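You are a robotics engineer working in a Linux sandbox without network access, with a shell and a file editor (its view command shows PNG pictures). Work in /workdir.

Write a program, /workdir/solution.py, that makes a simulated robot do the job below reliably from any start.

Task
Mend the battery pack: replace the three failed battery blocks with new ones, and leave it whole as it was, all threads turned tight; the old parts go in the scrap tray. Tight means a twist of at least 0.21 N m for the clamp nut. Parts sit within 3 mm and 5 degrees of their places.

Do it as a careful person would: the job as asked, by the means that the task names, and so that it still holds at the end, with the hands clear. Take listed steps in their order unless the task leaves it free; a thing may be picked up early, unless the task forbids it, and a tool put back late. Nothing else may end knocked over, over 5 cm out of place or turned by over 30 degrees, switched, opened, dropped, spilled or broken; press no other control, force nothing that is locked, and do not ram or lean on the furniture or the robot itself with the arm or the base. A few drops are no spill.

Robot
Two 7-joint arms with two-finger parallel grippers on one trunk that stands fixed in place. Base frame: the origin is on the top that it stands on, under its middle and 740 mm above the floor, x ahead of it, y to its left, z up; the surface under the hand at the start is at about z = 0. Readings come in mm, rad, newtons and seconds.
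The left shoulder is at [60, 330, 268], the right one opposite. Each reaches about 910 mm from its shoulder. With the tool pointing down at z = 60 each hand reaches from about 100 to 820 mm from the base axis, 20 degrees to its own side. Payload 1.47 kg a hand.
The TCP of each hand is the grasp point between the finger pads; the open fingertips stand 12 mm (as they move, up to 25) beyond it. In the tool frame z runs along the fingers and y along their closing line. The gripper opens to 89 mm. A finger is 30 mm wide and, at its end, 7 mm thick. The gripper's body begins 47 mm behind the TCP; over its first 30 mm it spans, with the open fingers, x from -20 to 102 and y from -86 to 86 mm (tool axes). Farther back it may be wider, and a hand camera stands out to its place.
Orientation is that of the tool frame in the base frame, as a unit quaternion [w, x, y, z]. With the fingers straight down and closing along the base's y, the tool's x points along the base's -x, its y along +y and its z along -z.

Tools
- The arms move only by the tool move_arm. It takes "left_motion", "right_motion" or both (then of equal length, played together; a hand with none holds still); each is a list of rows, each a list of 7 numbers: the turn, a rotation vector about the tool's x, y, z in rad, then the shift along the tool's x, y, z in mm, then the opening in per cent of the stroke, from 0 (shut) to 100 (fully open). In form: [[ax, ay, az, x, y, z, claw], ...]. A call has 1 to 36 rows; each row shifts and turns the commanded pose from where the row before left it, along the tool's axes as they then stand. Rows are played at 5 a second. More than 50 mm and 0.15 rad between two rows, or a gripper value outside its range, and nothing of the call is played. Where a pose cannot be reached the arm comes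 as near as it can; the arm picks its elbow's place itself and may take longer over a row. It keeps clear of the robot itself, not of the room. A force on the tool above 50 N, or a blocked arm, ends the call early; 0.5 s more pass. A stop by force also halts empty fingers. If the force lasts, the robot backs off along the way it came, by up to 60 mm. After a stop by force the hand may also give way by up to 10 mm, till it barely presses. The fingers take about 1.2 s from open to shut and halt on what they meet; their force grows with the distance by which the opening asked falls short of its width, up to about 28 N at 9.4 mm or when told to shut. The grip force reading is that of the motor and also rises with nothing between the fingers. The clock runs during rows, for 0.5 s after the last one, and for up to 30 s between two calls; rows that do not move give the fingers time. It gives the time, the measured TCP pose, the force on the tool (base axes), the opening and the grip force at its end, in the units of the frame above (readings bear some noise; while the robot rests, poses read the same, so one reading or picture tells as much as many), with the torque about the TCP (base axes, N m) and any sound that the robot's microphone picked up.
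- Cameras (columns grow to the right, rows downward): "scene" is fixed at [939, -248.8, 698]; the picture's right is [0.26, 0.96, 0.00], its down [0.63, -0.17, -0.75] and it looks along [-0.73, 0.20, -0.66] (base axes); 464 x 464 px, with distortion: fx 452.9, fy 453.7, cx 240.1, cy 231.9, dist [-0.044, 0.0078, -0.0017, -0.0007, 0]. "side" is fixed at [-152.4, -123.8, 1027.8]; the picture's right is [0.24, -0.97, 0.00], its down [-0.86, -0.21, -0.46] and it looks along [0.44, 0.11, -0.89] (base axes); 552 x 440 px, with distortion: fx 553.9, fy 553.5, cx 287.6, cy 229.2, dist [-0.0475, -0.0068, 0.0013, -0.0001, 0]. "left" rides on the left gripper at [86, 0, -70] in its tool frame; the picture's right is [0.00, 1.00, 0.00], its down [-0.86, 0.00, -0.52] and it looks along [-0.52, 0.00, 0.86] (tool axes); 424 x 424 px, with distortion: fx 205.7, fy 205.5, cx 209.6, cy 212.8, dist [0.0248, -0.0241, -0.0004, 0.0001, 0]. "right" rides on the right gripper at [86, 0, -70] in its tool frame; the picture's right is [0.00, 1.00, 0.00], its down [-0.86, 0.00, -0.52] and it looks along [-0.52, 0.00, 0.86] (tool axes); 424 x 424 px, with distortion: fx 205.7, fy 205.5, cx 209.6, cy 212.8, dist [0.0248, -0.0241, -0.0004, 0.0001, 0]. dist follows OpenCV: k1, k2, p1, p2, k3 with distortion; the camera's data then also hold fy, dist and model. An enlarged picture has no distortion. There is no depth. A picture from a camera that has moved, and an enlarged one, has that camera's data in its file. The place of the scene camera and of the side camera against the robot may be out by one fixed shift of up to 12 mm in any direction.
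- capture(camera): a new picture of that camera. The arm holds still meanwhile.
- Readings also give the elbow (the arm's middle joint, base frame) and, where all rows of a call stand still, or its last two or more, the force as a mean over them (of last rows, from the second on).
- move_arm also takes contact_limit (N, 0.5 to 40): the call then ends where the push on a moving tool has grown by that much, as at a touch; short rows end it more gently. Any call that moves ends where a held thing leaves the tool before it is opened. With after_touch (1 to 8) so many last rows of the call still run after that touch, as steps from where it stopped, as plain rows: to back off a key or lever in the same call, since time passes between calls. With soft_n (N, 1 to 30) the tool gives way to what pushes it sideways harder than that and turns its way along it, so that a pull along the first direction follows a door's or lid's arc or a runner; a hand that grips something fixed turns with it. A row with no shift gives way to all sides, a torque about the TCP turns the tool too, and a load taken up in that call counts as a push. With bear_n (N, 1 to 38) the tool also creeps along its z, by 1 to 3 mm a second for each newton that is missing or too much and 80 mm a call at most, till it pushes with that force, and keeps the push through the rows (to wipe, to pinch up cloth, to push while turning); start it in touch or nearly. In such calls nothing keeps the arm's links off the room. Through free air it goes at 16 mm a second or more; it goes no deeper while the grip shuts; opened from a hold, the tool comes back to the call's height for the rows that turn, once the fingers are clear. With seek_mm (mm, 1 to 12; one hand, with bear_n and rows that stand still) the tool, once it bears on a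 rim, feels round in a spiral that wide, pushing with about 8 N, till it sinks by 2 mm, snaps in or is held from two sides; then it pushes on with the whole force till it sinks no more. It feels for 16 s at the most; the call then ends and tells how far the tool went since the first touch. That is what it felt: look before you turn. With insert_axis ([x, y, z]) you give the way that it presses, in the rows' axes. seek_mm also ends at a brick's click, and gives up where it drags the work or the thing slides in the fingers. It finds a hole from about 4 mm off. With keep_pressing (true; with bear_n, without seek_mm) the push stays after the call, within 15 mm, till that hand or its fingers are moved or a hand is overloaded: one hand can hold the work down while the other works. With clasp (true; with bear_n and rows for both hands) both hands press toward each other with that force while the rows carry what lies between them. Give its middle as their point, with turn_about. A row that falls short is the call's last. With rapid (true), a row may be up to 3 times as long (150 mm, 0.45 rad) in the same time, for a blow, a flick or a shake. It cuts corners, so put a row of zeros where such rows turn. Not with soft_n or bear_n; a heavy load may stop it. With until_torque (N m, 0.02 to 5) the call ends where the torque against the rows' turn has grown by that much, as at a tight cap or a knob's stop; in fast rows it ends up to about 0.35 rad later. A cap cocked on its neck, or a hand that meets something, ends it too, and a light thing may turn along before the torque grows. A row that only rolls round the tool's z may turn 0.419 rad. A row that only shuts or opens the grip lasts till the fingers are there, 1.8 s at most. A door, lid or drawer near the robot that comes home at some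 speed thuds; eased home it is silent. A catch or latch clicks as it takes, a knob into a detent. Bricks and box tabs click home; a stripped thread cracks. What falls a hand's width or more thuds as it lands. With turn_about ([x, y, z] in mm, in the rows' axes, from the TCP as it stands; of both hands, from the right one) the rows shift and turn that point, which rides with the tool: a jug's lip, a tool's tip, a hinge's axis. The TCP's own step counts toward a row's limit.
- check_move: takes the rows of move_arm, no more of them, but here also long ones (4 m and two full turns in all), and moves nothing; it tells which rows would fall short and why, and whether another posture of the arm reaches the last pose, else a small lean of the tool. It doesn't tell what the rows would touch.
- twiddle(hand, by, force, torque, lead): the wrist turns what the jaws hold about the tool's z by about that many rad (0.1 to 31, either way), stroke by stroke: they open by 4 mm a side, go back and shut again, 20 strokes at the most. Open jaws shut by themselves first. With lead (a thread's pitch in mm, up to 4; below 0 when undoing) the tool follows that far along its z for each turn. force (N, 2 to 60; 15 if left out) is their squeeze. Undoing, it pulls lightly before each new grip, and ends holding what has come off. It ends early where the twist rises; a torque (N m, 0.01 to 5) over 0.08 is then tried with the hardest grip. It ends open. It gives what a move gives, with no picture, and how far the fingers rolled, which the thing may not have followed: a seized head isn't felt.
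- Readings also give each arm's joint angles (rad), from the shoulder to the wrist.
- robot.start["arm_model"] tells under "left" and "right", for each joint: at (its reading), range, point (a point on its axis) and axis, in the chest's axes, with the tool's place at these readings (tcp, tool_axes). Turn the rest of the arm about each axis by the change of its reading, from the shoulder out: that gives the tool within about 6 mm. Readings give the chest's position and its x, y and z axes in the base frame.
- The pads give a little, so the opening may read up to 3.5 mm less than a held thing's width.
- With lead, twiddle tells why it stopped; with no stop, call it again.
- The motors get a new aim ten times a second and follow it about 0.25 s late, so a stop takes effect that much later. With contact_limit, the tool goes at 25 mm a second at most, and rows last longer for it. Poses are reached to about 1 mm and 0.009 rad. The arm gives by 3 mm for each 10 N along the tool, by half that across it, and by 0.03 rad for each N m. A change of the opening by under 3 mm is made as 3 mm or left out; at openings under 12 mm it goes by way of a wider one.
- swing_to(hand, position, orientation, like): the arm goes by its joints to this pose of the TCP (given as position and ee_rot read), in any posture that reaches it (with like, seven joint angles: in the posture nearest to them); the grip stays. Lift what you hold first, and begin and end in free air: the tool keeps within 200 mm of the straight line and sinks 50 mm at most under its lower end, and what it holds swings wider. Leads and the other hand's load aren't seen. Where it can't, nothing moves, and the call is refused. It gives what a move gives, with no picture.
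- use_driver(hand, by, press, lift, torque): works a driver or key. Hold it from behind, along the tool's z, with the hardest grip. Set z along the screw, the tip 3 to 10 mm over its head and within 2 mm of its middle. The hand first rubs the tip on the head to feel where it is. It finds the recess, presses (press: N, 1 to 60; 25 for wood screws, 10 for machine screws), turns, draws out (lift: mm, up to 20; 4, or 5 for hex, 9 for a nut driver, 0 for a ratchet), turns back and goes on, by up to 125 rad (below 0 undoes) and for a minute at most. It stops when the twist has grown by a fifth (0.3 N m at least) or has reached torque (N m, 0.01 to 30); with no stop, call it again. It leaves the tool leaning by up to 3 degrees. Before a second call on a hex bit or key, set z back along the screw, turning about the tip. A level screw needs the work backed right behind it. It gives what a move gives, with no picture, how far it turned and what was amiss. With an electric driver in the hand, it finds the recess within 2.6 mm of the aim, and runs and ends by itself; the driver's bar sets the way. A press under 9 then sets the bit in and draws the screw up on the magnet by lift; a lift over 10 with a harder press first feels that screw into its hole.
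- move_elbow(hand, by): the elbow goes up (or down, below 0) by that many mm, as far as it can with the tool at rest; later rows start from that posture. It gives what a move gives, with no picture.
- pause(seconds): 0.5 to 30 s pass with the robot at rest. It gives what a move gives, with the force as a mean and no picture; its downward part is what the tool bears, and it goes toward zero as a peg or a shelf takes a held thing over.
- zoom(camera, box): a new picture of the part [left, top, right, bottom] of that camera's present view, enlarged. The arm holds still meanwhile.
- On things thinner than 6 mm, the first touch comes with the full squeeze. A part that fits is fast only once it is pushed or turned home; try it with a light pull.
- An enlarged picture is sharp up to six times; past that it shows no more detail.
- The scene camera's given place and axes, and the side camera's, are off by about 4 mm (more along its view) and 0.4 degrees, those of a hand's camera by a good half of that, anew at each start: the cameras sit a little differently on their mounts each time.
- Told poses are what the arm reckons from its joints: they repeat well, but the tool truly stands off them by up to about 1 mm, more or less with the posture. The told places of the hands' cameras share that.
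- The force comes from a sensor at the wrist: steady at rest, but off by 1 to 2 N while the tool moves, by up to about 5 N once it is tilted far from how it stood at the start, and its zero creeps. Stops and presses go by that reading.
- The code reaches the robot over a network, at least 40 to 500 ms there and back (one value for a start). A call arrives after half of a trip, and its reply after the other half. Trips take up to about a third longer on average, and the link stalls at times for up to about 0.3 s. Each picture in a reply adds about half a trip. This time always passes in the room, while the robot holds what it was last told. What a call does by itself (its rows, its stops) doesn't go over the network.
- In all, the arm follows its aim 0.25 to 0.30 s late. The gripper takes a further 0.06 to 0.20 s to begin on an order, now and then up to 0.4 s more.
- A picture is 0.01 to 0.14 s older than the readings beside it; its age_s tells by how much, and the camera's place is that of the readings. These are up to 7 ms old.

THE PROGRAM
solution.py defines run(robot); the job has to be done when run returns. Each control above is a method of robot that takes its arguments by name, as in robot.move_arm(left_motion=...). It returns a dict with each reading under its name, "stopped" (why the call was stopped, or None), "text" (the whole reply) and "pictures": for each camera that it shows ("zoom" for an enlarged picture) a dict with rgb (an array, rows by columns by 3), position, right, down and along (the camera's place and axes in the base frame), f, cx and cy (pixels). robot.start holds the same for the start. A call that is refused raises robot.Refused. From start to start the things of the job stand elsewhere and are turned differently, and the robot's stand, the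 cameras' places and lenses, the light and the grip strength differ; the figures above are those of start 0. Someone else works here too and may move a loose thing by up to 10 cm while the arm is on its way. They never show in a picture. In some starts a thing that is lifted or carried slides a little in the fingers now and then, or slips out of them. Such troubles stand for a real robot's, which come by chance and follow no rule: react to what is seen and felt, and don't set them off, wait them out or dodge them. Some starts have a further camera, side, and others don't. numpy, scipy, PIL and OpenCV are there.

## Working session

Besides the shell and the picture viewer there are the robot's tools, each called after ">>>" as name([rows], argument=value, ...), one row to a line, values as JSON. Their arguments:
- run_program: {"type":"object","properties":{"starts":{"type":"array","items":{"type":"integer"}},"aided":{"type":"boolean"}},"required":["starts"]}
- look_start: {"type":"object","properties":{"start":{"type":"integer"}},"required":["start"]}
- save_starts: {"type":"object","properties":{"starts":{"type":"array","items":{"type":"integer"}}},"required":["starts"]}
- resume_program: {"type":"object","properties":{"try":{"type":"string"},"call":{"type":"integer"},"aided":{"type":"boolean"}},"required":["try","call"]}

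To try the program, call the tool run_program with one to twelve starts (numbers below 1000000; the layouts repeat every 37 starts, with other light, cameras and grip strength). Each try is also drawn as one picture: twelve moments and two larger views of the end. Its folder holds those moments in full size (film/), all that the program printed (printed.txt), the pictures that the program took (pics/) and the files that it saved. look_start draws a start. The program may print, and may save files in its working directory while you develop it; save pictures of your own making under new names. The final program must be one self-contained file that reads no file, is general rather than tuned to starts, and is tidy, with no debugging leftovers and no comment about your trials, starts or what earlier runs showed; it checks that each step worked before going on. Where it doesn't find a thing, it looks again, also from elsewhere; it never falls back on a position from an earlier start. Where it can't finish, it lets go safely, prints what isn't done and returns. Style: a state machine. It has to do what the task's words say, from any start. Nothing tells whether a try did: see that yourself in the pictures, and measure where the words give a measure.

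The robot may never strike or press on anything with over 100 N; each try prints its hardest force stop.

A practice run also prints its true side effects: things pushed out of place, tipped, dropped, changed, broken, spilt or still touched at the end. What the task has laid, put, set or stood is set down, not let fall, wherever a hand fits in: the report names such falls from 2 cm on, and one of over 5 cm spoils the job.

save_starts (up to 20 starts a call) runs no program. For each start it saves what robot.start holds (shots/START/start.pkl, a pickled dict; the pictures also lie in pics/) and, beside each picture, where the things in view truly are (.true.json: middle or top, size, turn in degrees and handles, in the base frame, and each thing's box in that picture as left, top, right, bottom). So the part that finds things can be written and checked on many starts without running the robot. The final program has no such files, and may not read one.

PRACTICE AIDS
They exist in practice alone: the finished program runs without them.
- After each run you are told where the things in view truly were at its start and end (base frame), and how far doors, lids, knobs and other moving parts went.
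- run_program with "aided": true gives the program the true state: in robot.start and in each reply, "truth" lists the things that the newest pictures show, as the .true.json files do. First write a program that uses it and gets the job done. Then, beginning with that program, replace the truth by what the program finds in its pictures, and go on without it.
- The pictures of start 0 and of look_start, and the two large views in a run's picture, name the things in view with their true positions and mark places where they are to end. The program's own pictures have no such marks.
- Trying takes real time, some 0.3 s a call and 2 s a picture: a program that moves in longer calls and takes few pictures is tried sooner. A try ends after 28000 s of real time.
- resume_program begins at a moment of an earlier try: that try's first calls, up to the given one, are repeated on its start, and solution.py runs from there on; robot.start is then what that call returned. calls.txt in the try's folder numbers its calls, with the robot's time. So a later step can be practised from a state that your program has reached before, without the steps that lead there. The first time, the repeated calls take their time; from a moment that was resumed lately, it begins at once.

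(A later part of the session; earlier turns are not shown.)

>>> run_program(starts=[0,2,3,5,7,8,10,12,13,16,18,19], aided=true)

```text
start 0: the program ran to its end; ended at 106 s after 90 calls; force stops 0; side effects: none; picture: runs/008_start0/film.png
truly, at the start (base frame, mm): battery block middle [201.0, 297.0, 33.0], turned -143.0 degrees; battery block middle [315.0, 53.0, 39.0], turned -90.0 degrees; battery block middle [116.0, 73.0, 33.0], turned 34.0 degrees; battery block middle [315.0, -31.0, 39.0], turned -90.0 degrees; battery block middle [315.0, -73.0, 39.0], turned -90.0 degrees; battery block middle [374.0, 286.0, 33.0], turned -106.0 degrees; clamp bar middle [315.0, -10.0, 80.0], turned -90.0 degrees; red bus bar middle [353.0, -10.0, 84.0], turned -90.0 degrees; black bus bar middle [277.0, -10.0, 84.0], turned -90.0 degrees; clamp nut middle [315.0, 130.0, 91.0], turned -90.0 degrees; clamp nut middle [315.0, -150.0, 91.0], turned -90.0 degrees; failed battery block middle [315.0, 95.0, 39.0], turned -90.0 degrees; failed battery block middle [315.0, 11.0, 39.0], turned -90.0 degrees; failed battery block middle [315.0, -115.0, 39.0], turned -90.0 degrees; scrap tray top [295.0, -340.0, 4.0], turned -90.0 degrees; leaflet middle [556.0, -5.0, 133.0], turned -88.0 degrees
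truly, at the end (base frame, mm): battery block middle [201.0, 297.0, 33.0], turned -143.0 degrees; battery block middle [315.0, 53.0, 39.0], turned -90.0 degrees; battery block middle [116.0, 73.0, 33.0], turned 34.0 degrees; battery block middle [315.0, -31.0, 39.0], turned -90.0 degrees; battery block middle [315.0, -73.0, 39.0], turned -90.0 degrees; battery block middle [374.0, 286.0, 33.0], turned -106.0 degrees; clamp bar middle [315.0, -10.0, 80.0], turned -90.0 degrees; red bus bar middle [353.0, -10.0, 84.0], turned -90.0 degrees; black bus bar middle [277.0, -10.0, 84.0], turned -90.0 degrees; clamp nut middle [315.0, 130.0, 91.0], turned -90.0 degrees; clamp nut middle [315.0, -150.0, 91.0], turned -90.0 degrees; failed battery block middle [315.0, 95.0, 39.0], turned -90.0 degrees; failed battery block middle [315.0, 11.0, 39.0], turned -90.0 degrees; failed battery block middle [315.0, -115.0, 39.0], turned -90.0 degrees; scrap tray top [295.0, -340.0, 4.0], turned -90.0 degrees; battery cradle middle [315.0, -10.0, 43.0], turned -90.0 degrees

start 2: the program ran to its end; ended at 51 s after 38 calls; force stops 0; side effects: none; picture: runs/008_start2/film.png
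truly, at the start (base frame, mm): battery block middle [480.0, 45.0, 33.0], turned -38.0 degrees; battery block middle [365.0, 3.0, 39.0], turned -90.0 degrees; battery block middle [430.0, 154.0, 33.0], turned -120.0 degrees; battery block middle [365.0, -81.0, 39.0], turned -90.0 degrees; battery block middle [365.0, -123.0, 39.0], turned -90.0 degrees; battery block middle [238.0, 227.0, 33.0], turned -69.0 degrees; clamp bar middle [365.0, -60.0, 80.0], turned -90.0 degrees; red bus bar middle [403.0, -60.0, 84.0], turned -90.0 degrees; black bus bar middle [327.0, -60.0, 84.0], turned -90.0 degrees; clamp nut middle [365.0, 80.0, 91.0], turned -90.0 degrees; clamp nut middle [365.0, -200.0, 91.0], turned -90.0 degrees; failed battery block middle [365.0, 45.0, 39.0], turned -90.0 degrees; failed battery block middle [365.0, -39.0, 39.0], turned -90.0 degrees; failed battery block middle [365.0, -165.0, 39.0], turned -90.0 degrees; scrap tray top [345.0, -390.0, 4.0], turned -90.0 degrees; battery cradle middle [365.0, -60.0, 43.0], turned -90.0 degrees
truly, at the end (base frame, mm): battery block middle [480.0, 45.0, 33.0], turned -38.0 degrees; battery block middle [365.0, 3.0, 39.0], turned -90.0 degrees; battery block middle [430.0, 154.0, 33.0], turned -120.0 degrees; battery block middle [365.0, -81.0, 39.0], turned -90.0 degrees; battery block middle [365.0, -123.0, 39.0], turned -90.0 degrees; battery block middle [238.0, 227.0, 33.0], turned -69.0 degrees; clamp bar middle [365.0, -60.0, 80.0], turned -90.0 degrees; red bus bar middle [403.0, -60.0, 84.0], turned -90.0 degrees; black bus bar middle [327.0, -60.0, 84.0], turned -90.0 degrees; clamp nut middle [365.0, 80.0, 91.0], turned -90.0 degrees; clamp nut middle [365.0, -200.0, 91.0], turned -90.0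 degrees; failed battery block middle [365.0, 45.0, 39.0], turned -90.0 degrees; failed battery block middle [365.0, -39.0, 39.0], turned -90.0 degrees; failed battery block middle [365.0, -165.0, 39.0], turned -90.0 degrees; scrap tray top [345.0, -390.0, 4.0], turned -90.0 degrees; scrap tray middle [345.0, -390.0, 20.0], turned -90.0 degrees

start 3: the program ran to its end; ended at 41 s after 38 calls; force stops 0; side effects: none; picture: runs/008_start3/film.png
truly, at the start (base frame, mm): battery block middle [489.0, 30.0, 33.0], turned -147.0 degrees; battery block middle [365.0, 53.0, 39.0], turned -90.0 degrees; battery block middle [456.0, 393.0, 33.0], turned -165.0 degrees; battery block middle [365.0, -31.0, 39.0], turned -90.0 degrees; battery block middle [365.0, -73.0, 39.0], turned -90.0 degrees; battery block middle [183.0, 342.0, 33.0], turned -129.0 degrees; clamp bar middle [365.0, -10.0, 80.0], turned -90.0 degrees; red bus bar middle [403.0, -10.0, 84.0], turned -90.0 degrees; black bus bar middle [327.0, -10.0, 84.0], turned -90.0 degrees; clamp nut middle [365.0, 130.0, 91.0], turned -90.0 degrees; clamp nut middle [365.0, -150.0, 91.0], turned -90.0 degrees; failed battery block middle [365.0, 95.0, 39.0], turned -90.0 degrees; failed battery block middle [365.0, 11.0, 39.0], turned -90.0 degrees; failed battery block middle [365.0, -115.0, 39.0], turned -90.0 degrees; scrap tray top [345.0, -340.0, 4.0], turned -90.0 degrees; scrap tray middle [345.0, -340.0, 20.0], turned -90.0 degrees
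truly, at the end (base frame, mm): battery block middle [489.0, 30.0, 33.0], turned -147.0 degrees; battery block middle [365.0, 53.0, 39.0], turned -90.0 degrees; battery block middle [456.0, 393.0, 33.0], turned -165.0 degrees; battery block middle [365.0, -31.0, 39.0], turned -90.0 degrees; battery block middle [365.0, -73.0, 39.0], turned -90.0 degrees; battery block middle [183.0, 342.0, 33.0], turned -129.0 degrees; clamp bar middle [365.0, -10.0, 80.0], turned -90.0 degrees; red bus bar middle [403.0, -10.0, 84.0], turned -90.0 degrees; black bus bar middle [327.0, -10.0, 84.0], turned -90.0 degrees; clamp nut middle [365.0, 130.0, 91.0], turned -90.0 degrees; clamp nut middle [365.0, -150.0, 91.0], turned -90.0 degrees; failed battery block middle [365.0, 95.0, 39.0], turned -90.0 degrees; failed battery block middle [365.0, 11.0, 39.0], turned -90.0 degrees; failed battery block middle [365.0, -115.0, 39.0], turned -90.0 degrees; scrap tray top [345.0, -340.0, 4.0], turned -90.0 degrees; scrap tray middle [345.0, -340.0, 20.0], turned -90.0 degrees

start 5: the program ran to its end; ended at 49 s after 38 calls; force stops 0; side effects: none; picture: runs/008_start5/film.png
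truly, at the start (base frame, mm): battery block middle [438.0, 322.0, 33.0], turned -31.0 degrees; battery block middle [315.0, 103.0, 39.0], turned -90.0 degrees; battery block middle [344.0, 234.0, 33.0], turned 85.0 degrees; battery block middle [315.0, 19.0, 39.0], turned -90.0 degrees; battery block middle [315.0, -23.0, 39.0], turned -90.0 degrees; battery block middle [76.0, 107.0, 33.0], turned -121.0 degrees; clamp bar middle [315.0, 40.0, 80.0], turned -90.0 degrees; red bus bar middle [353.0, 40.0, 84.0], turned -90.0 degrees; black bus bar middle [277.0, 40.0, 84.0], turned -90.0 degrees; clamp nut middle [315.0, 180.0, 91.0], turned -90.0 degrees; clamp nut middle [315.0, -100.0, 91.0], turned -90.0 degrees; failed battery block middle [315.0, 145.0, 39.0], turned -90.0 degrees; failed battery block middle [315.0, 61.0, 39.0], turned -90.0 degrees; failed battery block middle [315.0, -65.0, 39.0], turned -90.0 degrees; scrap tray top [295.0, -290.0, 4.0], turned -90.0 degrees; leaflet middle [587.0, -61.0, 133.0], turned -92.0 degrees
truly, at the end (base frame, mm): battery block middle [438.0, 322.0, 33.0], turned -31.0 degrees; battery block middle [315.0, 103.0, 39.0], turned -90.0 degrees; battery block middle [344.0, 234.0, 33.0], turned 85.0 degrees; battery block middle [315.0, 19.0, 39.0], turned -90.0 degrees; battery block middle [315.0, -23.0, 39.0], turned -90.0 degrees; battery block middle [76.0, 107.0, 33.0], turned -121.0 degrees; clamp bar middle [315.0, 40.0, 80.0], turned -90.0 degrees; red bus bar middle [353.0, 40.0, 84.0], turned -90.0 degrees; black bus bar middle [277.0, 40.0, 84.0], turned -90.0 degrees; clamp nut middle [315.0, 180.0, 91.0], turned -90.0 degrees; clamp nut middle [315.0, -100.0, 91.0], turned -90.0 degrees;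 failed battery block middle [315.0, 145.0, 39.0], turned -90.0 degrees; failed battery block middle [315.0, 61.0, 39.0], turned -90.0 degrees; failed battery block middle [315.0, -65.0, 39.0], turned -90.0 degrees; scrap tray top [295.0, -290.0, 4.0], turned -90.0 degrees; scrap tray middle [295.0, -290.0, 20.0], turned -90.0 degrees

start 7: the program ran to its end; ended at 42 s after 38 calls; force stops 0; side effects: none; picture: runs/008_start7/film.png
truly, at the start (base frame, mm): battery block middle [300.0, 260.0, 33.0], turned -126.0 degrees; battery block middle [315.0, 103.0, 39.0], turned -90.0 degrees; battery block middle [410.0, 550.0, 33.0], turned -71.0 degrees; battery block middle [315.0, 19.0, 39.0], turned -90.0 degrees; battery block middle [315.0, -23.0, 39.0], turned -90.0 degrees; battery block middle [433.0, 233.0, 33.0], turned 163.0 degrees; clamp bar middle [315.0, 40.0, 80.0], turned -90.0 degrees; red bus bar middle [353.0, 40.0, 84.0], turned -90.0 degrees; black bus bar middle [277.0, 40.0, 84.0], turned -90.0 degrees; clamp nut middle [315.0, 180.0, 91.0], turned -90.0 degrees; clamp nut middle [315.0, -100.0, 91.0], turned -90.0 degrees; failed battery block middle [315.0, 145.0, 39.0], turned -90.0 degrees; failed battery block middle [315.0, 61.0, 39.0], turned -90.0 degrees; failed battery block middle [315.0, -65.0, 39.0], turned -90.0 degrees; scrap tray top [295.0, -290.0, 4.0], turned -90.0 degrees; leaflet middle [587.0, -44.0, 133.0], turned -91.0 degrees
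truly, at the end (base frame, mm): battery block middle [300.0, 260.0, 33.0], turned -126.0 degrees; battery block middle [315.0, 103.0, 39.0], turned -90.0 degrees; battery block middle [410.0, 550.0, 33.0], turned -71.0 degrees; battery block middle [315.0, 19.0, 39.0], turned -90.0 degrees; battery block middle [315.0, -23.0, 39.0], turned -90.0 degrees; battery block middle [433.0, 233.0, 33.0], turned 163.0 degrees; clamp bar middle [315.0, 40.0, 80.0], turned -90.0 degrees; red bus bar middle [353.0, 40.0, 84.0], turned -90.0 degrees; black bus bar middle [277.0, 40.0, 84.0], turned -90.0 degrees; clamp nut middle [315.0, 180.0, 91.0], turned -90.0 degrees; clamp nut middle [315.0, -100.0, 91.0], turned -90.0 degrees; failed battery block middle [315.0, 145.0, 39.0], turned -90.0 degrees; failed battery block middle [315.0, 61.0, 39.0], turned -90.0 degrees; failed battery block middle [315.0, -65.0, 39.0], turned -90.0 degrees; scrap tray top [295.0, -290.0, 4.0], turned -90.0 degrees; scrap tray middle [295.0, -290.0, 20.0], turned -90.0 degrees

start 8: the program ran to its end; ended at 53 s after 38 calls; force stops 0; side effects: none; picture: runs/008_start8/film.png
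truly, at the start (base frame, mm): battery block middle [344.0, 248.0, 33.0], turned 105.0 degrees; battery block middle [365.0, 3.0, 39.0], turned -90.0 degrees; battery block middle [452.0, 353.0, 33.0], turned -84.0 degrees; battery block middle [365.0, -81.0, 39.0], turned -90.0 degrees; battery block middle [365.0, -123.0, 39.0], turned -90.0 degrees; battery block middle [188.0, -4.0, 33.0], turned 28.0 degrees; clamp bar middle [365.0, -60.0, 80.0], turned -90.0 degrees; red bus bar middle [403.0, -60.0, 84.0], turned -90.0 degrees; black bus bar middle [327.0, -60.0, 84.0], turned -90.0 degrees; clamp nut middle [365.0, 80.0, 91.0], turned -90.0 degrees; clamp nut middle [365.0, -200.0, 91.0], turned -90.0 degrees; failed battery block middle [365.0, 45.0, 39.0], turned -90.0 degrees; failed battery block middle [365.0, -39.0, 39.0], turned -90.0 degrees; failed battery block middle [365.0, -165.0, 39.0], turned -90.0 degrees; scrap tray top [345.0, -390.0, 4.0], turned -90.0 degrees; leaflet middle [556.0, -27.0, 133.0], turned -90.0 degrees
truly, at the end (base frame, mm): battery block middle [344.0, 248.0, 33.0], turned 105.0 degrees; battery block middle [365.0, 3.0, 39.0], turned -90.0 degrees; battery block middle [452.0, 353.0, 33.0], turned -84.0 degrees; battery block middle [365.0, -81.0, 39.0], turned -90.0 degrees; battery block middle [365.0, -123.0, 39.0], turned -90.0 degrees; battery block middle [188.0, -4.0, 33.0], turned 28.0 degrees; clamp bar middle [365.0, -60.0, 80.0], turned -90.0 degrees; red bus bar middle [403.0, -60.0, 84.0], turned -90.0 degrees; black bus bar middle [327.0, -60.0, 84.0], turned -90.0 degrees; clamp nut middle [365.0, 80.0, 91.0], turned -90.0 degrees; clamp nut middle [365.0, -200.0, 91.0], turned -90.0 degrees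; failed battery block middle [365.0, 45.0, 39.0], turned -90.0 degrees; failed battery block middle [365.0, -39.0, 39.0], turned -90.0 degrees; failed battery block middle [365.0, -165.0, 39.0], turned -90.0 degrees; scrap tray top [345.0, -390.0, 4.0], turned -90.0 degrees; scrap tray middle [345.0, -390.0, 20.0], turned -90.0 degrees

start 10: the program ran to its end; ended at 50 s after 38 calls; force stops 0; side effects: none; picture: runs/008_start10/film.png
truly, at the start (base frame, mm): battery block middle [133.0, 215.0, 33.0], turned 156.0 degrees; battery block middle [365.0, 3.0, 39.0], turned -90.0 degrees; battery block middle [206.0, -63.0, 33.0], turned 153.0 degrees; battery block middle [365.0, -81.0, 39.0], turned -90.0 degrees; battery block middle [365.0, -123.0, 39.0], turned -90.0 degrees; battery block middle [360.0, 253.0, 33.0], turned -24.0 degrees; clamp bar middle [365.0, -60.0, 80.0], turned -90.0 degrees; red bus bar middle [403.0, -60.0, 84.0], turned -90.0 degrees; black bus bar middle [327.0, -60.0, 84.0], turned -90.0 degrees; clamp nut middle [365.0, 80.0, 91.0], turned -90.0 degrees; clamp nut middle [365.0, -200.0, 91.0], turned -90.0 degrees; failed battery block middle [365.0, 45.0, 39.0], turned -90.0 degrees; failed battery block middle [365.0, -39.0, 39.0], turned -90.0 degrees; failed battery block middle [365.0, -165.0, 39.0], turned -90.0 degrees; scrap tray top [345.0, -390.0, 4.0], turned -90.0 degrees; leaflet middle [538.0, 31.0, 133.0], turned -89.0 degrees
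truly, at the end (base frame, mm): battery block middle [133.0, 215.0, 33.0], turned 156.0 degrees; battery block middle [365.0, 3.0, 39.0], turned -90.0 degrees; battery block middle [206.0, -63.0, 33.0], turned 153.0 degrees; battery block middle [365.0, -81.0, 39.0], turned -90.0 degrees; battery block middle [365.0, -123.0, 39.0], turned -90.0 degrees; battery block middle [360.0, 253.0, 33.0], turned -24.0 degrees; clamp bar middle [365.0, -60.0, 80.0], turned -90.0 degrees; red bus bar middle [403.0, -60.0, 84.0], turned -90.0 degrees; black bus bar middle [327.0, -60.0, 84.0], turned -90.0 degrees; clamp nut middle [365.0, 80.0, 91.0], turned -90.0 degrees; clamp nut middle [365.0, -200.0, 91.0], turned -90.0 degrees; failed battery block middle [365.0, 45.0, 39.0], turned -90.0 degrees; failed battery block middle [365.0, -39.0, 39.0], turned -90.0 degrees; failed battery block middle [365.0, -165.0, 39.0], turned -90.0 degrees; scrap tray top [345.0, -390.0, 4.0], turned -90.0 degrees; scrap tray middle [345.0, -390.0, 20.0], turned -90.0 degrees

start 12: the program ran to its end; ended at 41 s after 38 calls; force stops 0; side effects: none; picture: runs/008_start12/film.png
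truly, at the start (base frame, mm): battery block middle [195.0, 310.0, 33.0], turned -27.0 degrees; battery block middle [315.0, 103.0, 39.0], turned -90.0 degrees; battery block middle [86.0, 124.0, 33.0], turned -156.0 degrees; battery block middle [315.0, 19.0, 39.0], turned -90.0 degrees; battery block middle [315.0, -23.0, 39.0], turned -90.0 degrees; battery block middle [380.0, 272.0, 33.0], turned -78.0 degrees; clamp bar middle [315.0, 40.0, 80.0], turned -90.0 degrees; red bus bar middle [353.0, 40.0, 84.0], turned -90.0 degrees; black bus bar middle [277.0, 40.0, 84.0], turned -90.0 degrees; clamp nut middle [315.0, 180.0, 91.0], turned -90.0 degrees; clamp nut middle [315.0, -100.0, 91.0], turned -90.0 degrees; failed battery block middle [315.0, 145.0, 39.0], turned -90.0 degrees; failed battery block middle [315.0, 61.0, 39.0], turned -90.0 degrees; failed battery block middle [315.0, -65.0, 39.0], turned -90.0 degrees; scrap tray top [295.0, -290.0, 4.0], turned -90.0 degrees; scrap tray middle [295.0, -290.0, 20.0], turned -90.0 degrees
truly, at the end (base frame, mm): battery block middle [195.0, 310.0, 33.0], turned -27.0 degrees; battery block middle [315.0, 103.0, 39.0], turned -90.0 degrees; battery block middle [86.0, 124.0, 33.0], turned -156.0 degrees; battery block middle [315.0, 19.0, 39.0], turned -90.0 degrees; battery block middle [315.0, -23.0, 39.0], turned -90.0 degrees; battery block middle [380.0, 272.0, 33.0], turned -78.0 degrees; clamp bar middle [315.0, 40.0, 80.0], turned -90.0 degrees; red bus bar middle [353.0, 40.0, 84.0], turned -90.0 degrees; black bus bar middle [277.0, 40.0, 84.0], turned -90.0 degrees; clamp nut middle [315.0, 180.0, 91.0], turned -90.0 degrees; clamp nut middle [315.0, -100.0, 91.0], turned -90.0 degrees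; failed battery block middle [315.0, 145.0, 39.0], turned -90.0 degrees; failed battery block middle [315.0, 61.0, 39.0], turned -90.0 degrees; failed battery block middle [315.0, -65.0, 39.0], turned -90.0 degrees; scrap tray top [295.0, -290.0, 4.0], turned -90.0 degrees; scrap tray middle [295.0, -290.0, 20.0], turned -90.0 degrees

start 13: the program ran to its end; ended at 53 s after 38 calls; force stops 0; side effects: none; picture: runs/008_start13/film.png
truly, at the start (base frame, mm): battery block middle [221.0, 169.0, 33.0], turned 5.0 degrees; battery block middle [365.0, 3.0, 39.0], turned -90.0 degrees; battery block middle [329.0, 225.0, 33.0], turned 164.0 degrees; battery block middle [365.0, -81.0, 39.0], turned -90.0 degrees; battery block middle [365.0, -123.0, 39.0], turned -90.0 degrees; battery block middle [412.0, 318.0, 33.0], turned 16.0 degrees; clamp bar middle [365.0, -60.0, 80.0], turned -90.0 degrees; red bus bar middle [403.0, -60.0, 84.0], turned -90.0 degrees; black bus bar middle [327.0, -60.0, 84.0], turned -90.0 degrees; clamp nut middle [365.0, 80.0, 91.0], turned -90.0 degrees; clamp nut middle [365.0, -200.0, 91.0], turned -90.0 degrees; failed battery block middle [365.0, 45.0, 39.0], turned -90.0 degrees; failed battery block middle [365.0, -39.0, 39.0], turned -90.0 degrees; failed battery block middle [365.0, -165.0, 39.0], turned -90.0 degrees; scrap tray top [345.0, -390.0, 4.0], turned -90.0 degrees; leaflet middle [584.0, -3.0, 133.0], turned -79.0 degrees
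truly, at the end (base frame, mm): battery block middle [221.0, 169.0, 33.0], turned 5.0 degrees; battery block middle [365.0, 3.0, 39.0], turned -90.0 degrees; battery block middle [329.0, 225.0, 33.0], turned 164.0 degrees; battery block middle [365.0, -81.0, 39.0], turned -90.0 degrees; battery block middle [365.0, -123.0, 39.0], turned -90.0 degrees; battery block middle [412.0, 318.0, 33.0], turned 16.0 degrees; clamp bar middle [365.0, -60.0, 80.0], turned -90.0 degrees; red bus bar middle [403.0, -60.0, 84.0], turned -90.0 degrees; black bus bar middle [327.0, -60.0, 84.0], turned -90.0 degrees; clamp nut middle [365.0, 80.0, 91.0], turned -90.0 degrees; clamp nut middle [365.0, -200.0, 91.0], turned -90.0 degrees; failed battery block middle [365.0, 45.0, 39.0], turned -90.0 degrees; failed battery block middle [365.0, -39.0, 39.0], turned -90.0 degrees; failed battery block middle [365.0, -165.0, 39.0], turned -90.0 degrees; scrap tray top [345.0, -390.0, 4.0], turned -90.0 degrees; scrap tray middle [345.0, -390.0, 20.0], turned -90.0 degrees

start 16: the program ran to its end; ended at 47 s after 38 calls; force stops 0; side effects: none; picture: runs/008_start16/film.png
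truly, at the start (base frame, mm): battery block middle [200.0, 12.0, 33.0], turned -85.0 degrees; battery block middle [365.0, 103.0, 39.0], turned -90.0 degrees; battery block middle [335.0, 297.0, 33.0], turned -133.0 degrees; battery block middle [365.0, 19.0, 39.0], turned -90.0 degrees; battery block middle [365.0, -23.0, 39.0], turned -90.0 degrees; battery block middle [384.0, 503.0, 33.0], turned -168.0 degrees; clamp bar middle [365.0, 40.0, 80.0], turned -90.0 degrees; red bus bar middle [403.0, 40.0, 84.0], turned -90.0 degrees; black bus bar middle [327.0, 40.0, 84.0], turned -90.0 degrees; clamp nut middle [365.0, 180.0, 91.0], turned -90.0 degrees; clamp nut middle [365.0, -100.0, 91.0], turned -90.0 degrees; failed battery block middle [365.0, 145.0, 39.0], turned -90.0 degrees; failed battery block middle [365.0, 61.0, 39.0], turned -90.0 degrees; failed battery block middle [365.0, -65.0, 39.0], turned -90.0 degrees; scrap tray top [345.0, -290.0, 4.0], turned -90.0 degrees; leaflet middle [642.0, 38.0, 133.0], turned -89.0 degrees
truly, at the end (base frame, mm): battery block middle [200.0, 12.0, 33.0], turned -85.0 degrees; battery block middle [365.0, 103.0, 39.0], turned -90.0 degrees; battery block middle [335.0, 297.0, 33.0], turned -133.0 degrees; battery block middle [365.0, 19.0, 39.0], turned -90.0 degrees; battery block middle [365.0, -23.0, 39.0], turned -90.0 degrees; battery block middle [384.0, 503.0, 33.0], turned -168.0 degrees; clamp bar middle [365.0, 40.0, 80.0], turned -90.0 degrees; red bus bar middle [403.0, 40.0, 84.0], turned -90.0 degrees; black bus bar middle [327.0, 40.0, 84.0], turned -90.0 degrees; clamp nut middle [365.0, 180.0, 91.0], turned -90.0 degrees; clamp nut middle [365.0, -100.0, 91.0], turned -90.0 degrees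; failed battery block middle [365.0, 145.0, 39.0], turned -90.0 degrees; failed battery block middle [365.0, 61.0, 39.0], turned -90.0 degrees; failed battery block middle [365.0, -65.0, 39.0], turned -90.0 degrees; scrap tray top [345.0, -290.0, 4.0], turned -90.0 degrees; scrap tray middle [345.0, -290.0, 20.0], turned -90.0 degrees

start 18: the program ran to its end; ended at 60 s after 38 calls; force stops 0; side effects: none; picture: runs/008_start18/film.png
truly, at the start (base frame, mm): battery block middle [255.0, 217.0, 33.0], turned 130.0 degrees; battery block middle [315.0, -47.0, 39.0], turned -90.0 degrees; battery block middle [367.0, 154.0, 33.0], turned -145.0 degrees; battery block middle [315.0, -131.0, 39.0], turned -90.0 degrees; battery block middle [315.0, -173.0, 39.0], turned -90.0 degrees; battery block middle [478.0, 292.0, 33.0], turned 130.0 degrees; clamp bar middle [315.0, -110.0, 80.0], turned -90.0 degrees; red bus bar middle [353.0, -110.0, 84.0], turned -90.0 degrees; black bus bar middle [277.0, -110.0, 84.0], turned -90.0 degrees; clamp nut middle [315.0, 30.0, 91.0], turned -90.0 degrees; clamp nut middle [315.0, -250.0, 91.0], turned -90.0 degrees; failed battery block middle [315.0, -5.0, 39.0], turned -90.0 degrees; failed battery block middle [315.0, -89.0, 39.0], turned -90.0 degrees; failed battery block middle [315.0, -215.0, 39.0], turned -90.0 degrees; scrap tray top [295.0, -440.0, 4.0], turned -90.0 degrees; leaflet middle [542.0, -197.0, 133.0], turned -94.0 degrees
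truly, at the end (base frame, mm): battery block middle [255.0, 217.0, 33.0], turned 130.0 degrees; battery block middle [315.0, -47.0, 39.0], turned -90.0 degrees; battery block middle [367.0, 154.0, 33.0], turned -145.0 degrees; battery block middle [315.0, -131.0, 39.0], turned -90.0 degrees; battery block middle [315.0, -173.0, 39.0], turned -90.0 degrees; battery block middle [478.0, 292.0, 33.0], turned 130.0 degrees; clamp bar middle [315.0, -110.0, 80.0], turned -90.0 degrees; red bus bar middle [353.0, -110.0, 84.0], turned -90.0 degrees; black bus bar middle [277.0, -110.0, 84.0], turned -90.0 degrees; clamp nut middle [315.0, 30.0, 91.0], turned -90.0 degrees; clamp nut middle [315.0, -250.0, 91.0], turned -90.0 degrees; failed battery block middle [315.0, -5.0, 39.0], turned -90.0 degrees; failed battery block middle [315.0, -89.0, 39.0], turned -90.0 degrees; failed battery block middle [315.0, -215.0, 39.0], turned -90.0 degrees; scrap tray top [295.0, -440.0, 4.0], turned -90.0 degrees; scrap tray middle [295.0, -440.0, 20.0], turned -90.0 degrees

start 19: the program ran to its end; ended at 45 s after 38 calls; force stops 0; side effects: none; picture: runs/008_start19/film.png
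truly, at the start (base frame, mm): battery block middle [468.0, 202.0, 33.0], turned 128.0 degrees; battery block middle [365.0, 53.0, 39.0], turned -90.0 degrees; battery block middle [130.0, 220.0, 33.0], turned -7.0 degrees; battery block middle [365.0, -31.0, 39.0], turned -90.0 degrees; battery block middle [365.0, -73.0, 39.0], turned -90.0 degrees; battery block middle [448.0, 353.0, 33.0], turned -31.0 degrees; clamp bar middle [365.0, -10.0, 80.0], turned -90.0 degrees; red bus bar middle [403.0, -10.0, 84.0], turned -90.0 degrees; black bus bar middle [327.0, -10.0, 84.0], turned -90.0 degrees; clamp nut middle [365.0, 130.0, 91.0], turned -90.0 degrees; clamp nut middle [365.0, -150.0, 91.0], turned -90.0 degrees; failed battery block middle [365.0, 95.0, 39.0], turned -90.0 degrees; failed battery block middle [365.0, 11.0, 39.0], turned -90.0 degrees; failed battery block middle [365.0, -115.0, 39.0], turned -90.0 degrees; scrap tray top [345.0, -340.0, 4.0], turned -90.0 degrees; battery cradle middle [365.0, -10.0, 43.0], turned -90.0 degrees
truly, at the end (base frame, mm): battery block middle [468.0, 202.0, 33.0], turned 128.0 degrees; battery block middle [365.0, 53.0, 39.0], turned -90.0 degrees; battery block middle [130.0, 220.0, 33.0], turned -7.0 degrees; battery block middle [365.0, -31.0, 39.0], turned -90.0 degrees; battery block middle [365.0, -73.0, 39.0], turned -90.0 degrees; battery block middle [448.0, 353.0, 33.0], turned -31.0 degrees; clamp bar middle [365.0, -10.0, 80.0], turned -90.0 degrees; red bus bar middle [403.0, -10.0, 84.0], turned -90.0 degrees; black bus bar middle [327.0, -10.0, 84.0], turned -90.0 degrees; clamp nut middle [365.0, 130.0, 91.0], turned -90.0 degrees; clamp nut middle [365.0, -150.0, 91.0], turned -90.0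 degrees; failed battery block middle [365.0, 95.0, 39.0], turned -90.0 degrees; failed battery block middle [365.0, 11.0, 39.0], turned -90.0 degrees; failed battery block middle [365.0, -115.0, 39.0], turned -90.0 degrees; scrap tray top [345.0, -340.0, 4.0], turned -90.0 degrees; scrap tray middle [345.0, -340.0, 20.0], turned -90.0 degrees
```

```bash
cd /workdir; for d in runs/008*; do echo $d $(stat -c %y $d/solution.py | cut -c12-19) $(stat -c %y $d/log.txt| cut -c12-19) $(grep -c -E "stopped|short" $d/log.txt) $(grep ^J $d/log.txt | sed -n 2p); done; tail -52 runs/008_start0/log.txt | sed 's/ F\[.*//' | grep -v CHECK | cut -c1-110; grep CHECK runs/008_start0/log.txt | cut -c1-420 | head -18
```

```text
runs/008_start0 18:34:33 18:37:19 18 J [0.946, -0.916, -0.309, 2.262, -0.248, 1.765, -2.435] [0.956, -0.923, -0.314, 2.264, -0.253, 1.768, -2.429]
runs/008_start10 18:35:17 18:36:27 1 J [0.398, -0.838, -0.044, 2.269, -0.03, 1.709, -2.777] [-0.738, -1.065, 0.461, 2.238, 0.421, 1.887, 2.782]
runs/008_start12 18:35:16 18:36:16 0 J [0.981, -0.922, -0.323, 2.258, -0.262, 1.773, -2.412] [0.981, -0.93, -0.323, 2.264, -0.262, 1.772, -2.414]
runs/008_start13 18:34:32 18:35:55 0 J [0.312, -0.841, 0.003, 2.272, 0.003, 1.709, -2.826] [0.981, -0.93, -0.323, 2.262, -0.262, 1.772, -2.414]
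runs/008_start16 18:34:33 18:35:49 0 J [1.084, -0.951, -0.365, 2.255, -0.304, 1.796, -2.347] [1.005, -0.937, -0.333, 2.262, -0.272, 1.777, -2.398]
runs/008_start18 18:33:58 18:35:28 0 J [0.511, -0.846, -0.098, 2.272, -0.073, 1.712, -2.705] [1.028, -0.939, -0.34, 2.258, -0.284, 1.784, -2.381]
runs/008_start19 18:33:56 18:35:08 0 J [0.71, -0.866, -0.199, 2.264, -0.152, 1.731, -2.585] [1.206, -0.993, -0.408, 2.25, -0.356, 1.829, -2.26]
runs/008_start2 18:35:19 18:36:25 0 J [0.651, -0.86, -0.169, 2.269, -0.131, 1.724, -2.623] [1.199, -0.991, -0.408, 2.25, -0.353, 1.826, -2.267]
runs/008_start3 18:34:34 18:35:46 0 J [0.934, -0.911, -0.304, 2.26, -0.243, 1.763, -2.445] [1.419, -1.077, -0.469, 2.234, -0.438, 1.902, -2.108]
runs/008_start5 18:35:16 18:36:24 0 J [1.267, -1.016, -0.428, 2.244, -0.379, 1.847, -2.218] [0.667, -0.866, -0.176, 2.272, -0.136, 1.726, -2.613]
runs/008_start7 18:33:56 18:35:03 0 J [0.791, -0.881, -0.239, 2.265, -0.185, 1.74, -2.536] [1.206, -0.998, -0.408, 2.251, -0.356, 1.827, -2.262]
runs/008_start8 18:33:58 18:35:21 0 J [0.459, -0.84, -0.073, 2.269, -0.054, 1.71, -2.737] [0.97, -0.929, -0.318, 2.265, -0.26, 1.77, -2.419]
53.7 l go p[299.9 150.5 199.3] yaw-0.0 dp[-0.1  0.5 -0.7] dr[-0.  4.  0.]
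55.1 l rest p[300.1 150.7 199.6] yaw0.1 dp[ 0.1  0.7 -0.4] dr[ 2.  2. -2.]
56.5 l go p[303.6 145.5 219. ] yaw22.0 dp[-0.17 -0.54 -0.21] dr[1.96 0.38 1.48]
58.0 l rest p[303.6 145.5 219. ] yaw21.9 dp[-0.17 -0.54 -0.21] dr[1.96 0.38 3.44]
59.4 l go p[283.7 160.  239.2] yaw38.7 dp[-0.23 -0.85  0.08] dr[ 5.77 -4.33  4.52]
60.8 l rest p[283.9 159.9 239.1] yaw38.5 dp[-0.03 -0.95 -0.02] dr[ 3.22 -3.1   7.06]
62.3 l go p[278.9 110.9 181.4] yaw20.7 dp[ 0.01 -1.14  0.1 ] dr[-2.33  1.61  1.64]
63.7 l rest p[278.7 111.4 181.1] yaw20.8 dp[-0.19 -0.64 -0.2 ] dr[-0.36  1.97 -0.33]
64.9 l go p[230.4 143.  162.1] yaw5.0 dp[ 0.15 -0.44 -0.52] dr[-1.72 -6.09  5.43]
66.3 l rest p[230.4 142.9 162.1] yaw5.2 dp[ 0.15 -0.54 -0.52] dr[-3.81 -4.18  3.43]
68.2 l go p[283.5 139.9 212.7] yaw40.9 dp[-0.17 -0.61  0.35] dr[ 0.7  -1.87 -0.12]
69.6 l rest p[283.3 140.  212.4] yaw40.6 dp[-0.37 -0.51  0.05] dr[ 0.7  -1.87  4.32]
70.8 l go p[295.5 190.1 179.7] yaw26.8 dp[-0.64 -0.89 -0.34] dr[1.48 2.41 3.63]
72.3 l rest p[295.7 190.5 179.5] yaw27.0 dp[-0.44 -0.49 -0.54] dr[1.95 0.47 1.22]
74.0 l go p[327.4 152.3 177.2] yaw1.4 dp[ 0.3  -0.52 -0.5 ] dr[-4.   -0.05  3.32]
75.4 l rest p[327.3 152.2 177.4] yaw1.5 dp[ 0.2  -0.62 -0.3 ] dr[-4.   -0.05  1.32]
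76.7 l go p[286.5 156.  169.2] yaw15.7 dp[ 0.23 -0.61 -0.51] dr[-0.88 -8.2   1.3 ]
78.1 l rest p[286.8 156.  169.2] yaw15.6 dp[ 0.53 -0.61 -0.51] dr[-3.41 -4.51  3.28]
79.3 l outback p[286.  156.2 169.5] yaw15.6 dp[ 0.02 -0.45 -0.21] dr[-1.15 -6.22  3.92]
80.8 l rest p[286.  156.2 169.5] yaw15.6 dp[ 0.02 -0.45 -0.21] dr[-1.15 -6.22  3.92]
82.0 l outback p[286.2 156.1 169.7] yaw15.6 dp[-0.11 -0.56 -0.01] dr[-0.88 -8.2   2.5 ]
83.5 l rest p[286.1 156.2 169.7] yaw15.6 dp[-0.21 -0.46 -0.01] dr[-0.88 -8.2   2.5 ]
84.7 l outback p[285.8 155.5 169.4] yaw15.4 dp[ 0.07 -0.37 -0.31] dr[-3.69 -2.52  3.33]
86.2 l rest p[285.7 155.4 169.5] yaw15.4 dp[-0.03 -0.47 -0.21] dr[-3.69 -2.52  3.33]
87.4 l outback p[285.2 155.4 169.6] yaw15.1 dp[ 0.21 -0.7  -0.11] dr[-1.72 -2.25  3.22]
88.8 l rest p[285.2 155.6 169.1] yaw15.1 dp[ 0.21 -0.5  -0.61] dr[-1.72 -2.25  3.22]
90.1 l outback p[285.5 156.6 168.8] yaw15.1 dp[ 0.52 -0.25 -0.91] dr[-1.72 -2.25  2.16]
91.5 l rest p[285.5 156.6 169. ] yaw14.9 dp[ 0.52 -0.25 -0.71] dr[ 0.53 -3.96  4.4 ]
92.8 l outback p[284.6 156.9 169.8] yaw14.4 dp[ 0.65 -0.39  0.09] dr[ 0.77 -5.95  6.48]
94.2 l rest p[284.6 156.9 169.8] yaw14.4 dp[ 0.65 -0.39  0.09] dr[ 0.77 -5.95  6.48]
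95.5 l outback p[284.8 156.8 169.5] yaw14.6 dp[ 0.26 -0.61 -0.21] dr[ 0.77 -5.95  1.08]
96.9 l rest p[284.8 156.8 169.6] yaw14.6 dp[ 0.26 -0.61 -0.11] dr[ 2.75 -5.7   1.08]
98.2 l outback p[285.3 157.6 169.3] yaw14.4 dp[ 0.17 -0.14 -0.41] dr[-2.24  1.73  2.42]
99.7 l rest p[285.3 157.6 169.2] yaw14.4 dp[ 0.17 -0.14 -0.51] dr[-2.24  1.73  2.42]
CHECK (183, 342) -39 {'stopped': None, 'text': "left hand would fall short: row 1, 2, 3, 4 (row 1: the arm would meet the robot's body; short by 53.0 mm and 0.0 rad; no clear posture reaches the last pose from here)", 'left hand would fall short': "row 1, 2, 3, 4 (row 1: the arm would meet the robot's body; short by 53.0 mm and 0.0 rad; no clear posture reaches the last pose from here)"}
CHECK (183, 342) 141 {'stopped': None, 'text': "left hand would fall short: row 1, 2, 3, 4 (row 1: the arm would meet the robot's body; short by 53.0 mm and 0.0 rad; no clear posture reaches the last pose from here)", 'left hand would fall short': "row 1, 2, 3, 4 (row 1: the arm would meet the robot's body; short by 53.0 mm and 0.0 rad; no clear posture reaches the last pose from here)"}
CHECK (133, 215) 66 {'stopped': None, 'text': "left hand would fall short: row 1, 2, 3, 4 (row 1: the arm would meet the robot's body; short by 21.0 mm and 0.0 rad; another posture of the arm reaches the last pose)", 'left hand would fall short': "row 1, 2, 3, 4 (row 1: the arm would meet the robot's body; short by 21.0 mm and 0.0 rad; another posture of the arm reaches the last pose)"}
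CHECK (133, 215) 246 {'stopped': None, 'text': "left hand would fall short: row 1, 2, 3, 4 (row 1: the arm would meet the robot's body; short by 21.0 mm and 0.0 rad; another posture of the arm reaches the last pose)", 'left hand would fall short': "row 1, 2, 3, 4 (row 1: the arm would meet the robot's body; short by 21.0 mm and 0.0 rad; another posture of the arm reaches the last pose)"}
CHECK (130, 220) 83 {'stopped': None, 'text': "left hand would fall short: row 1, 2, 3, 4 (row 1: the arm would meet the robot's body; short by 27.0 mm and 0.0 rad; another posture of the arm reaches the last pose)", 'left hand would fall short': "row 1, 2, 3, 4 (row 1: the arm would meet the robot's body; short by 27.0 mm and 0.0 rad; another posture of the arm reaches the last pose)"}
CHECK (130, 220) 263 {'stopped': None, 'text': "left hand would fall short: row 1, 2, 3, 4 (row 1: the arm would meet the robot's body; short by 27.0 mm and 0.0 rad; no clear posture reaches the last pose from here; it does with the tool turned by [0.035, 0.262, 0.0] rad about the base axes)", 'left hand would fall short': "row 1, 2, 3, 4 (row 1: the arm would meet the robot's body; short by 27.0 mm and 0.0 rad; no c
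CHECK (201, 297) 307 {'stopped': None, 'text': "left hand would fall short: row 1, 2, 3, 4 (row 1: the arm would meet the robot's body; short by 5.0 mm and 0.0 rad; another posture of the arm reaches the last pose)", 'left hand would fall short': "row 1, 2, 3, 4 (row 1: the arm would meet the robot's body; short by 5.0 mm and 0.0 rad; another posture of the arm reaches the last pose)"}
CHECK (201, 297) 127 {'stopped': None, 'text': "left hand would fall short: row 1, 2, 3, 4 (row 1: the arm would meet the robot's body; short by 5.0 mm and 0.0 rad; another posture of the arm reaches the last pose)", 'left hand would fall short': "row 1, 2, 3, 4 (row 1: the arm would meet the robot's body; short by 5.0 mm and 0.0 rad; another posture of the arm reaches the last pose)"}
CHECK (195, 310) 63 {'stopped': None, 'text': "left hand would fall short: row 1, 2, 3, 4 (row 1: the arm would meet the robot's body; short by 20.0 mm and 0.0 rad; no clear posture reaches the last pose from here; it does with the tool turned by [0.244, 0.471, 0.0] rad about the base axes)", 'left hand would fall short': "row 1, 2, 3, 4 (row 1: the arm would meet the robot's body; short by 20.0 mm and 0.0 rad; no cl
CHECK (195, 310) 243 {'stopped': None, 'text': "left hand would fall short: row 1, 2, 3, 4 (row 1: the arm would meet the robot's body; short by 20.0 mm and 0.0 rad; no clear posture reaches the last pose from here; it does with the tool turned by [0.244, 0.471, 0.0] rad about the base axes)", 'left hand would fall short': "row 1, 2, 3, 4 (row 1: the arm would meet the robot's body; short by 20.0 mm and 0.0 rad; no c
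CHECK (86, 124) 294 {'stopped': None, 'text': "left hand would fall short: row 4 (row 4: the arm would meet the robot's body; short by 23.0 mm and 0.0 rad; another posture of the arm reaches the last pose)", 'left hand would fall short': "row 4 (row 4: the arm would meet the robot's body; short by 23.0 mm and 0.0 rad; another posture of the arm reaches the last pose)"}
CHECK (86, 124) 114 {'stopped': None, 'text': 'every row is in reach', 'every row is in reach': ''}
CHECK (76, 107) -31 {'stopped': None, 'text': 'every row is in reach', 'every row is in reach': ''}
CHECK (76, 107) 149 {'stopped': None, 'text': 'every row is in reach', 'every row is in reach': ''}
CHECK (206, 418) 102 {'stopped': None, 'text': "left hand would fall short: row 1, 2 (row 1: the arm would meet the robot's body; short by 91.0 mm and 0.0 rad; another posture of the arm reaches the last pose)", 'left hand would fall short': "row 1, 2 (row 1: the arm would meet the robot's body; short by 91.0 mm and 0.0 rad; another posture of the arm reaches the last pose)"}
CHECK (206, 418) 282 {'stopped': None, 'text': "left hand would fall short: row 1, 2, 4 (row 1: the arm would meet the robot's body; short by 91.0 mm and 0.0 rad; another posture of the arm reaches the last pose)", 'left hand would fall short': "row 1, 2, 4 (row 1: the arm would meet the robot's body; short by 91.0 mm and 0.0 rad; another posture of the arm reaches the last pose)"}
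CHECK (410, 550) 19 {'stopped': None, 'text': 'every row is in reach', 'every row is in reach': ''}
CHECK (410, 550) 199 {'stopped': None, 'text': 'every row is in reach', 'every row is in reach': ''}
```

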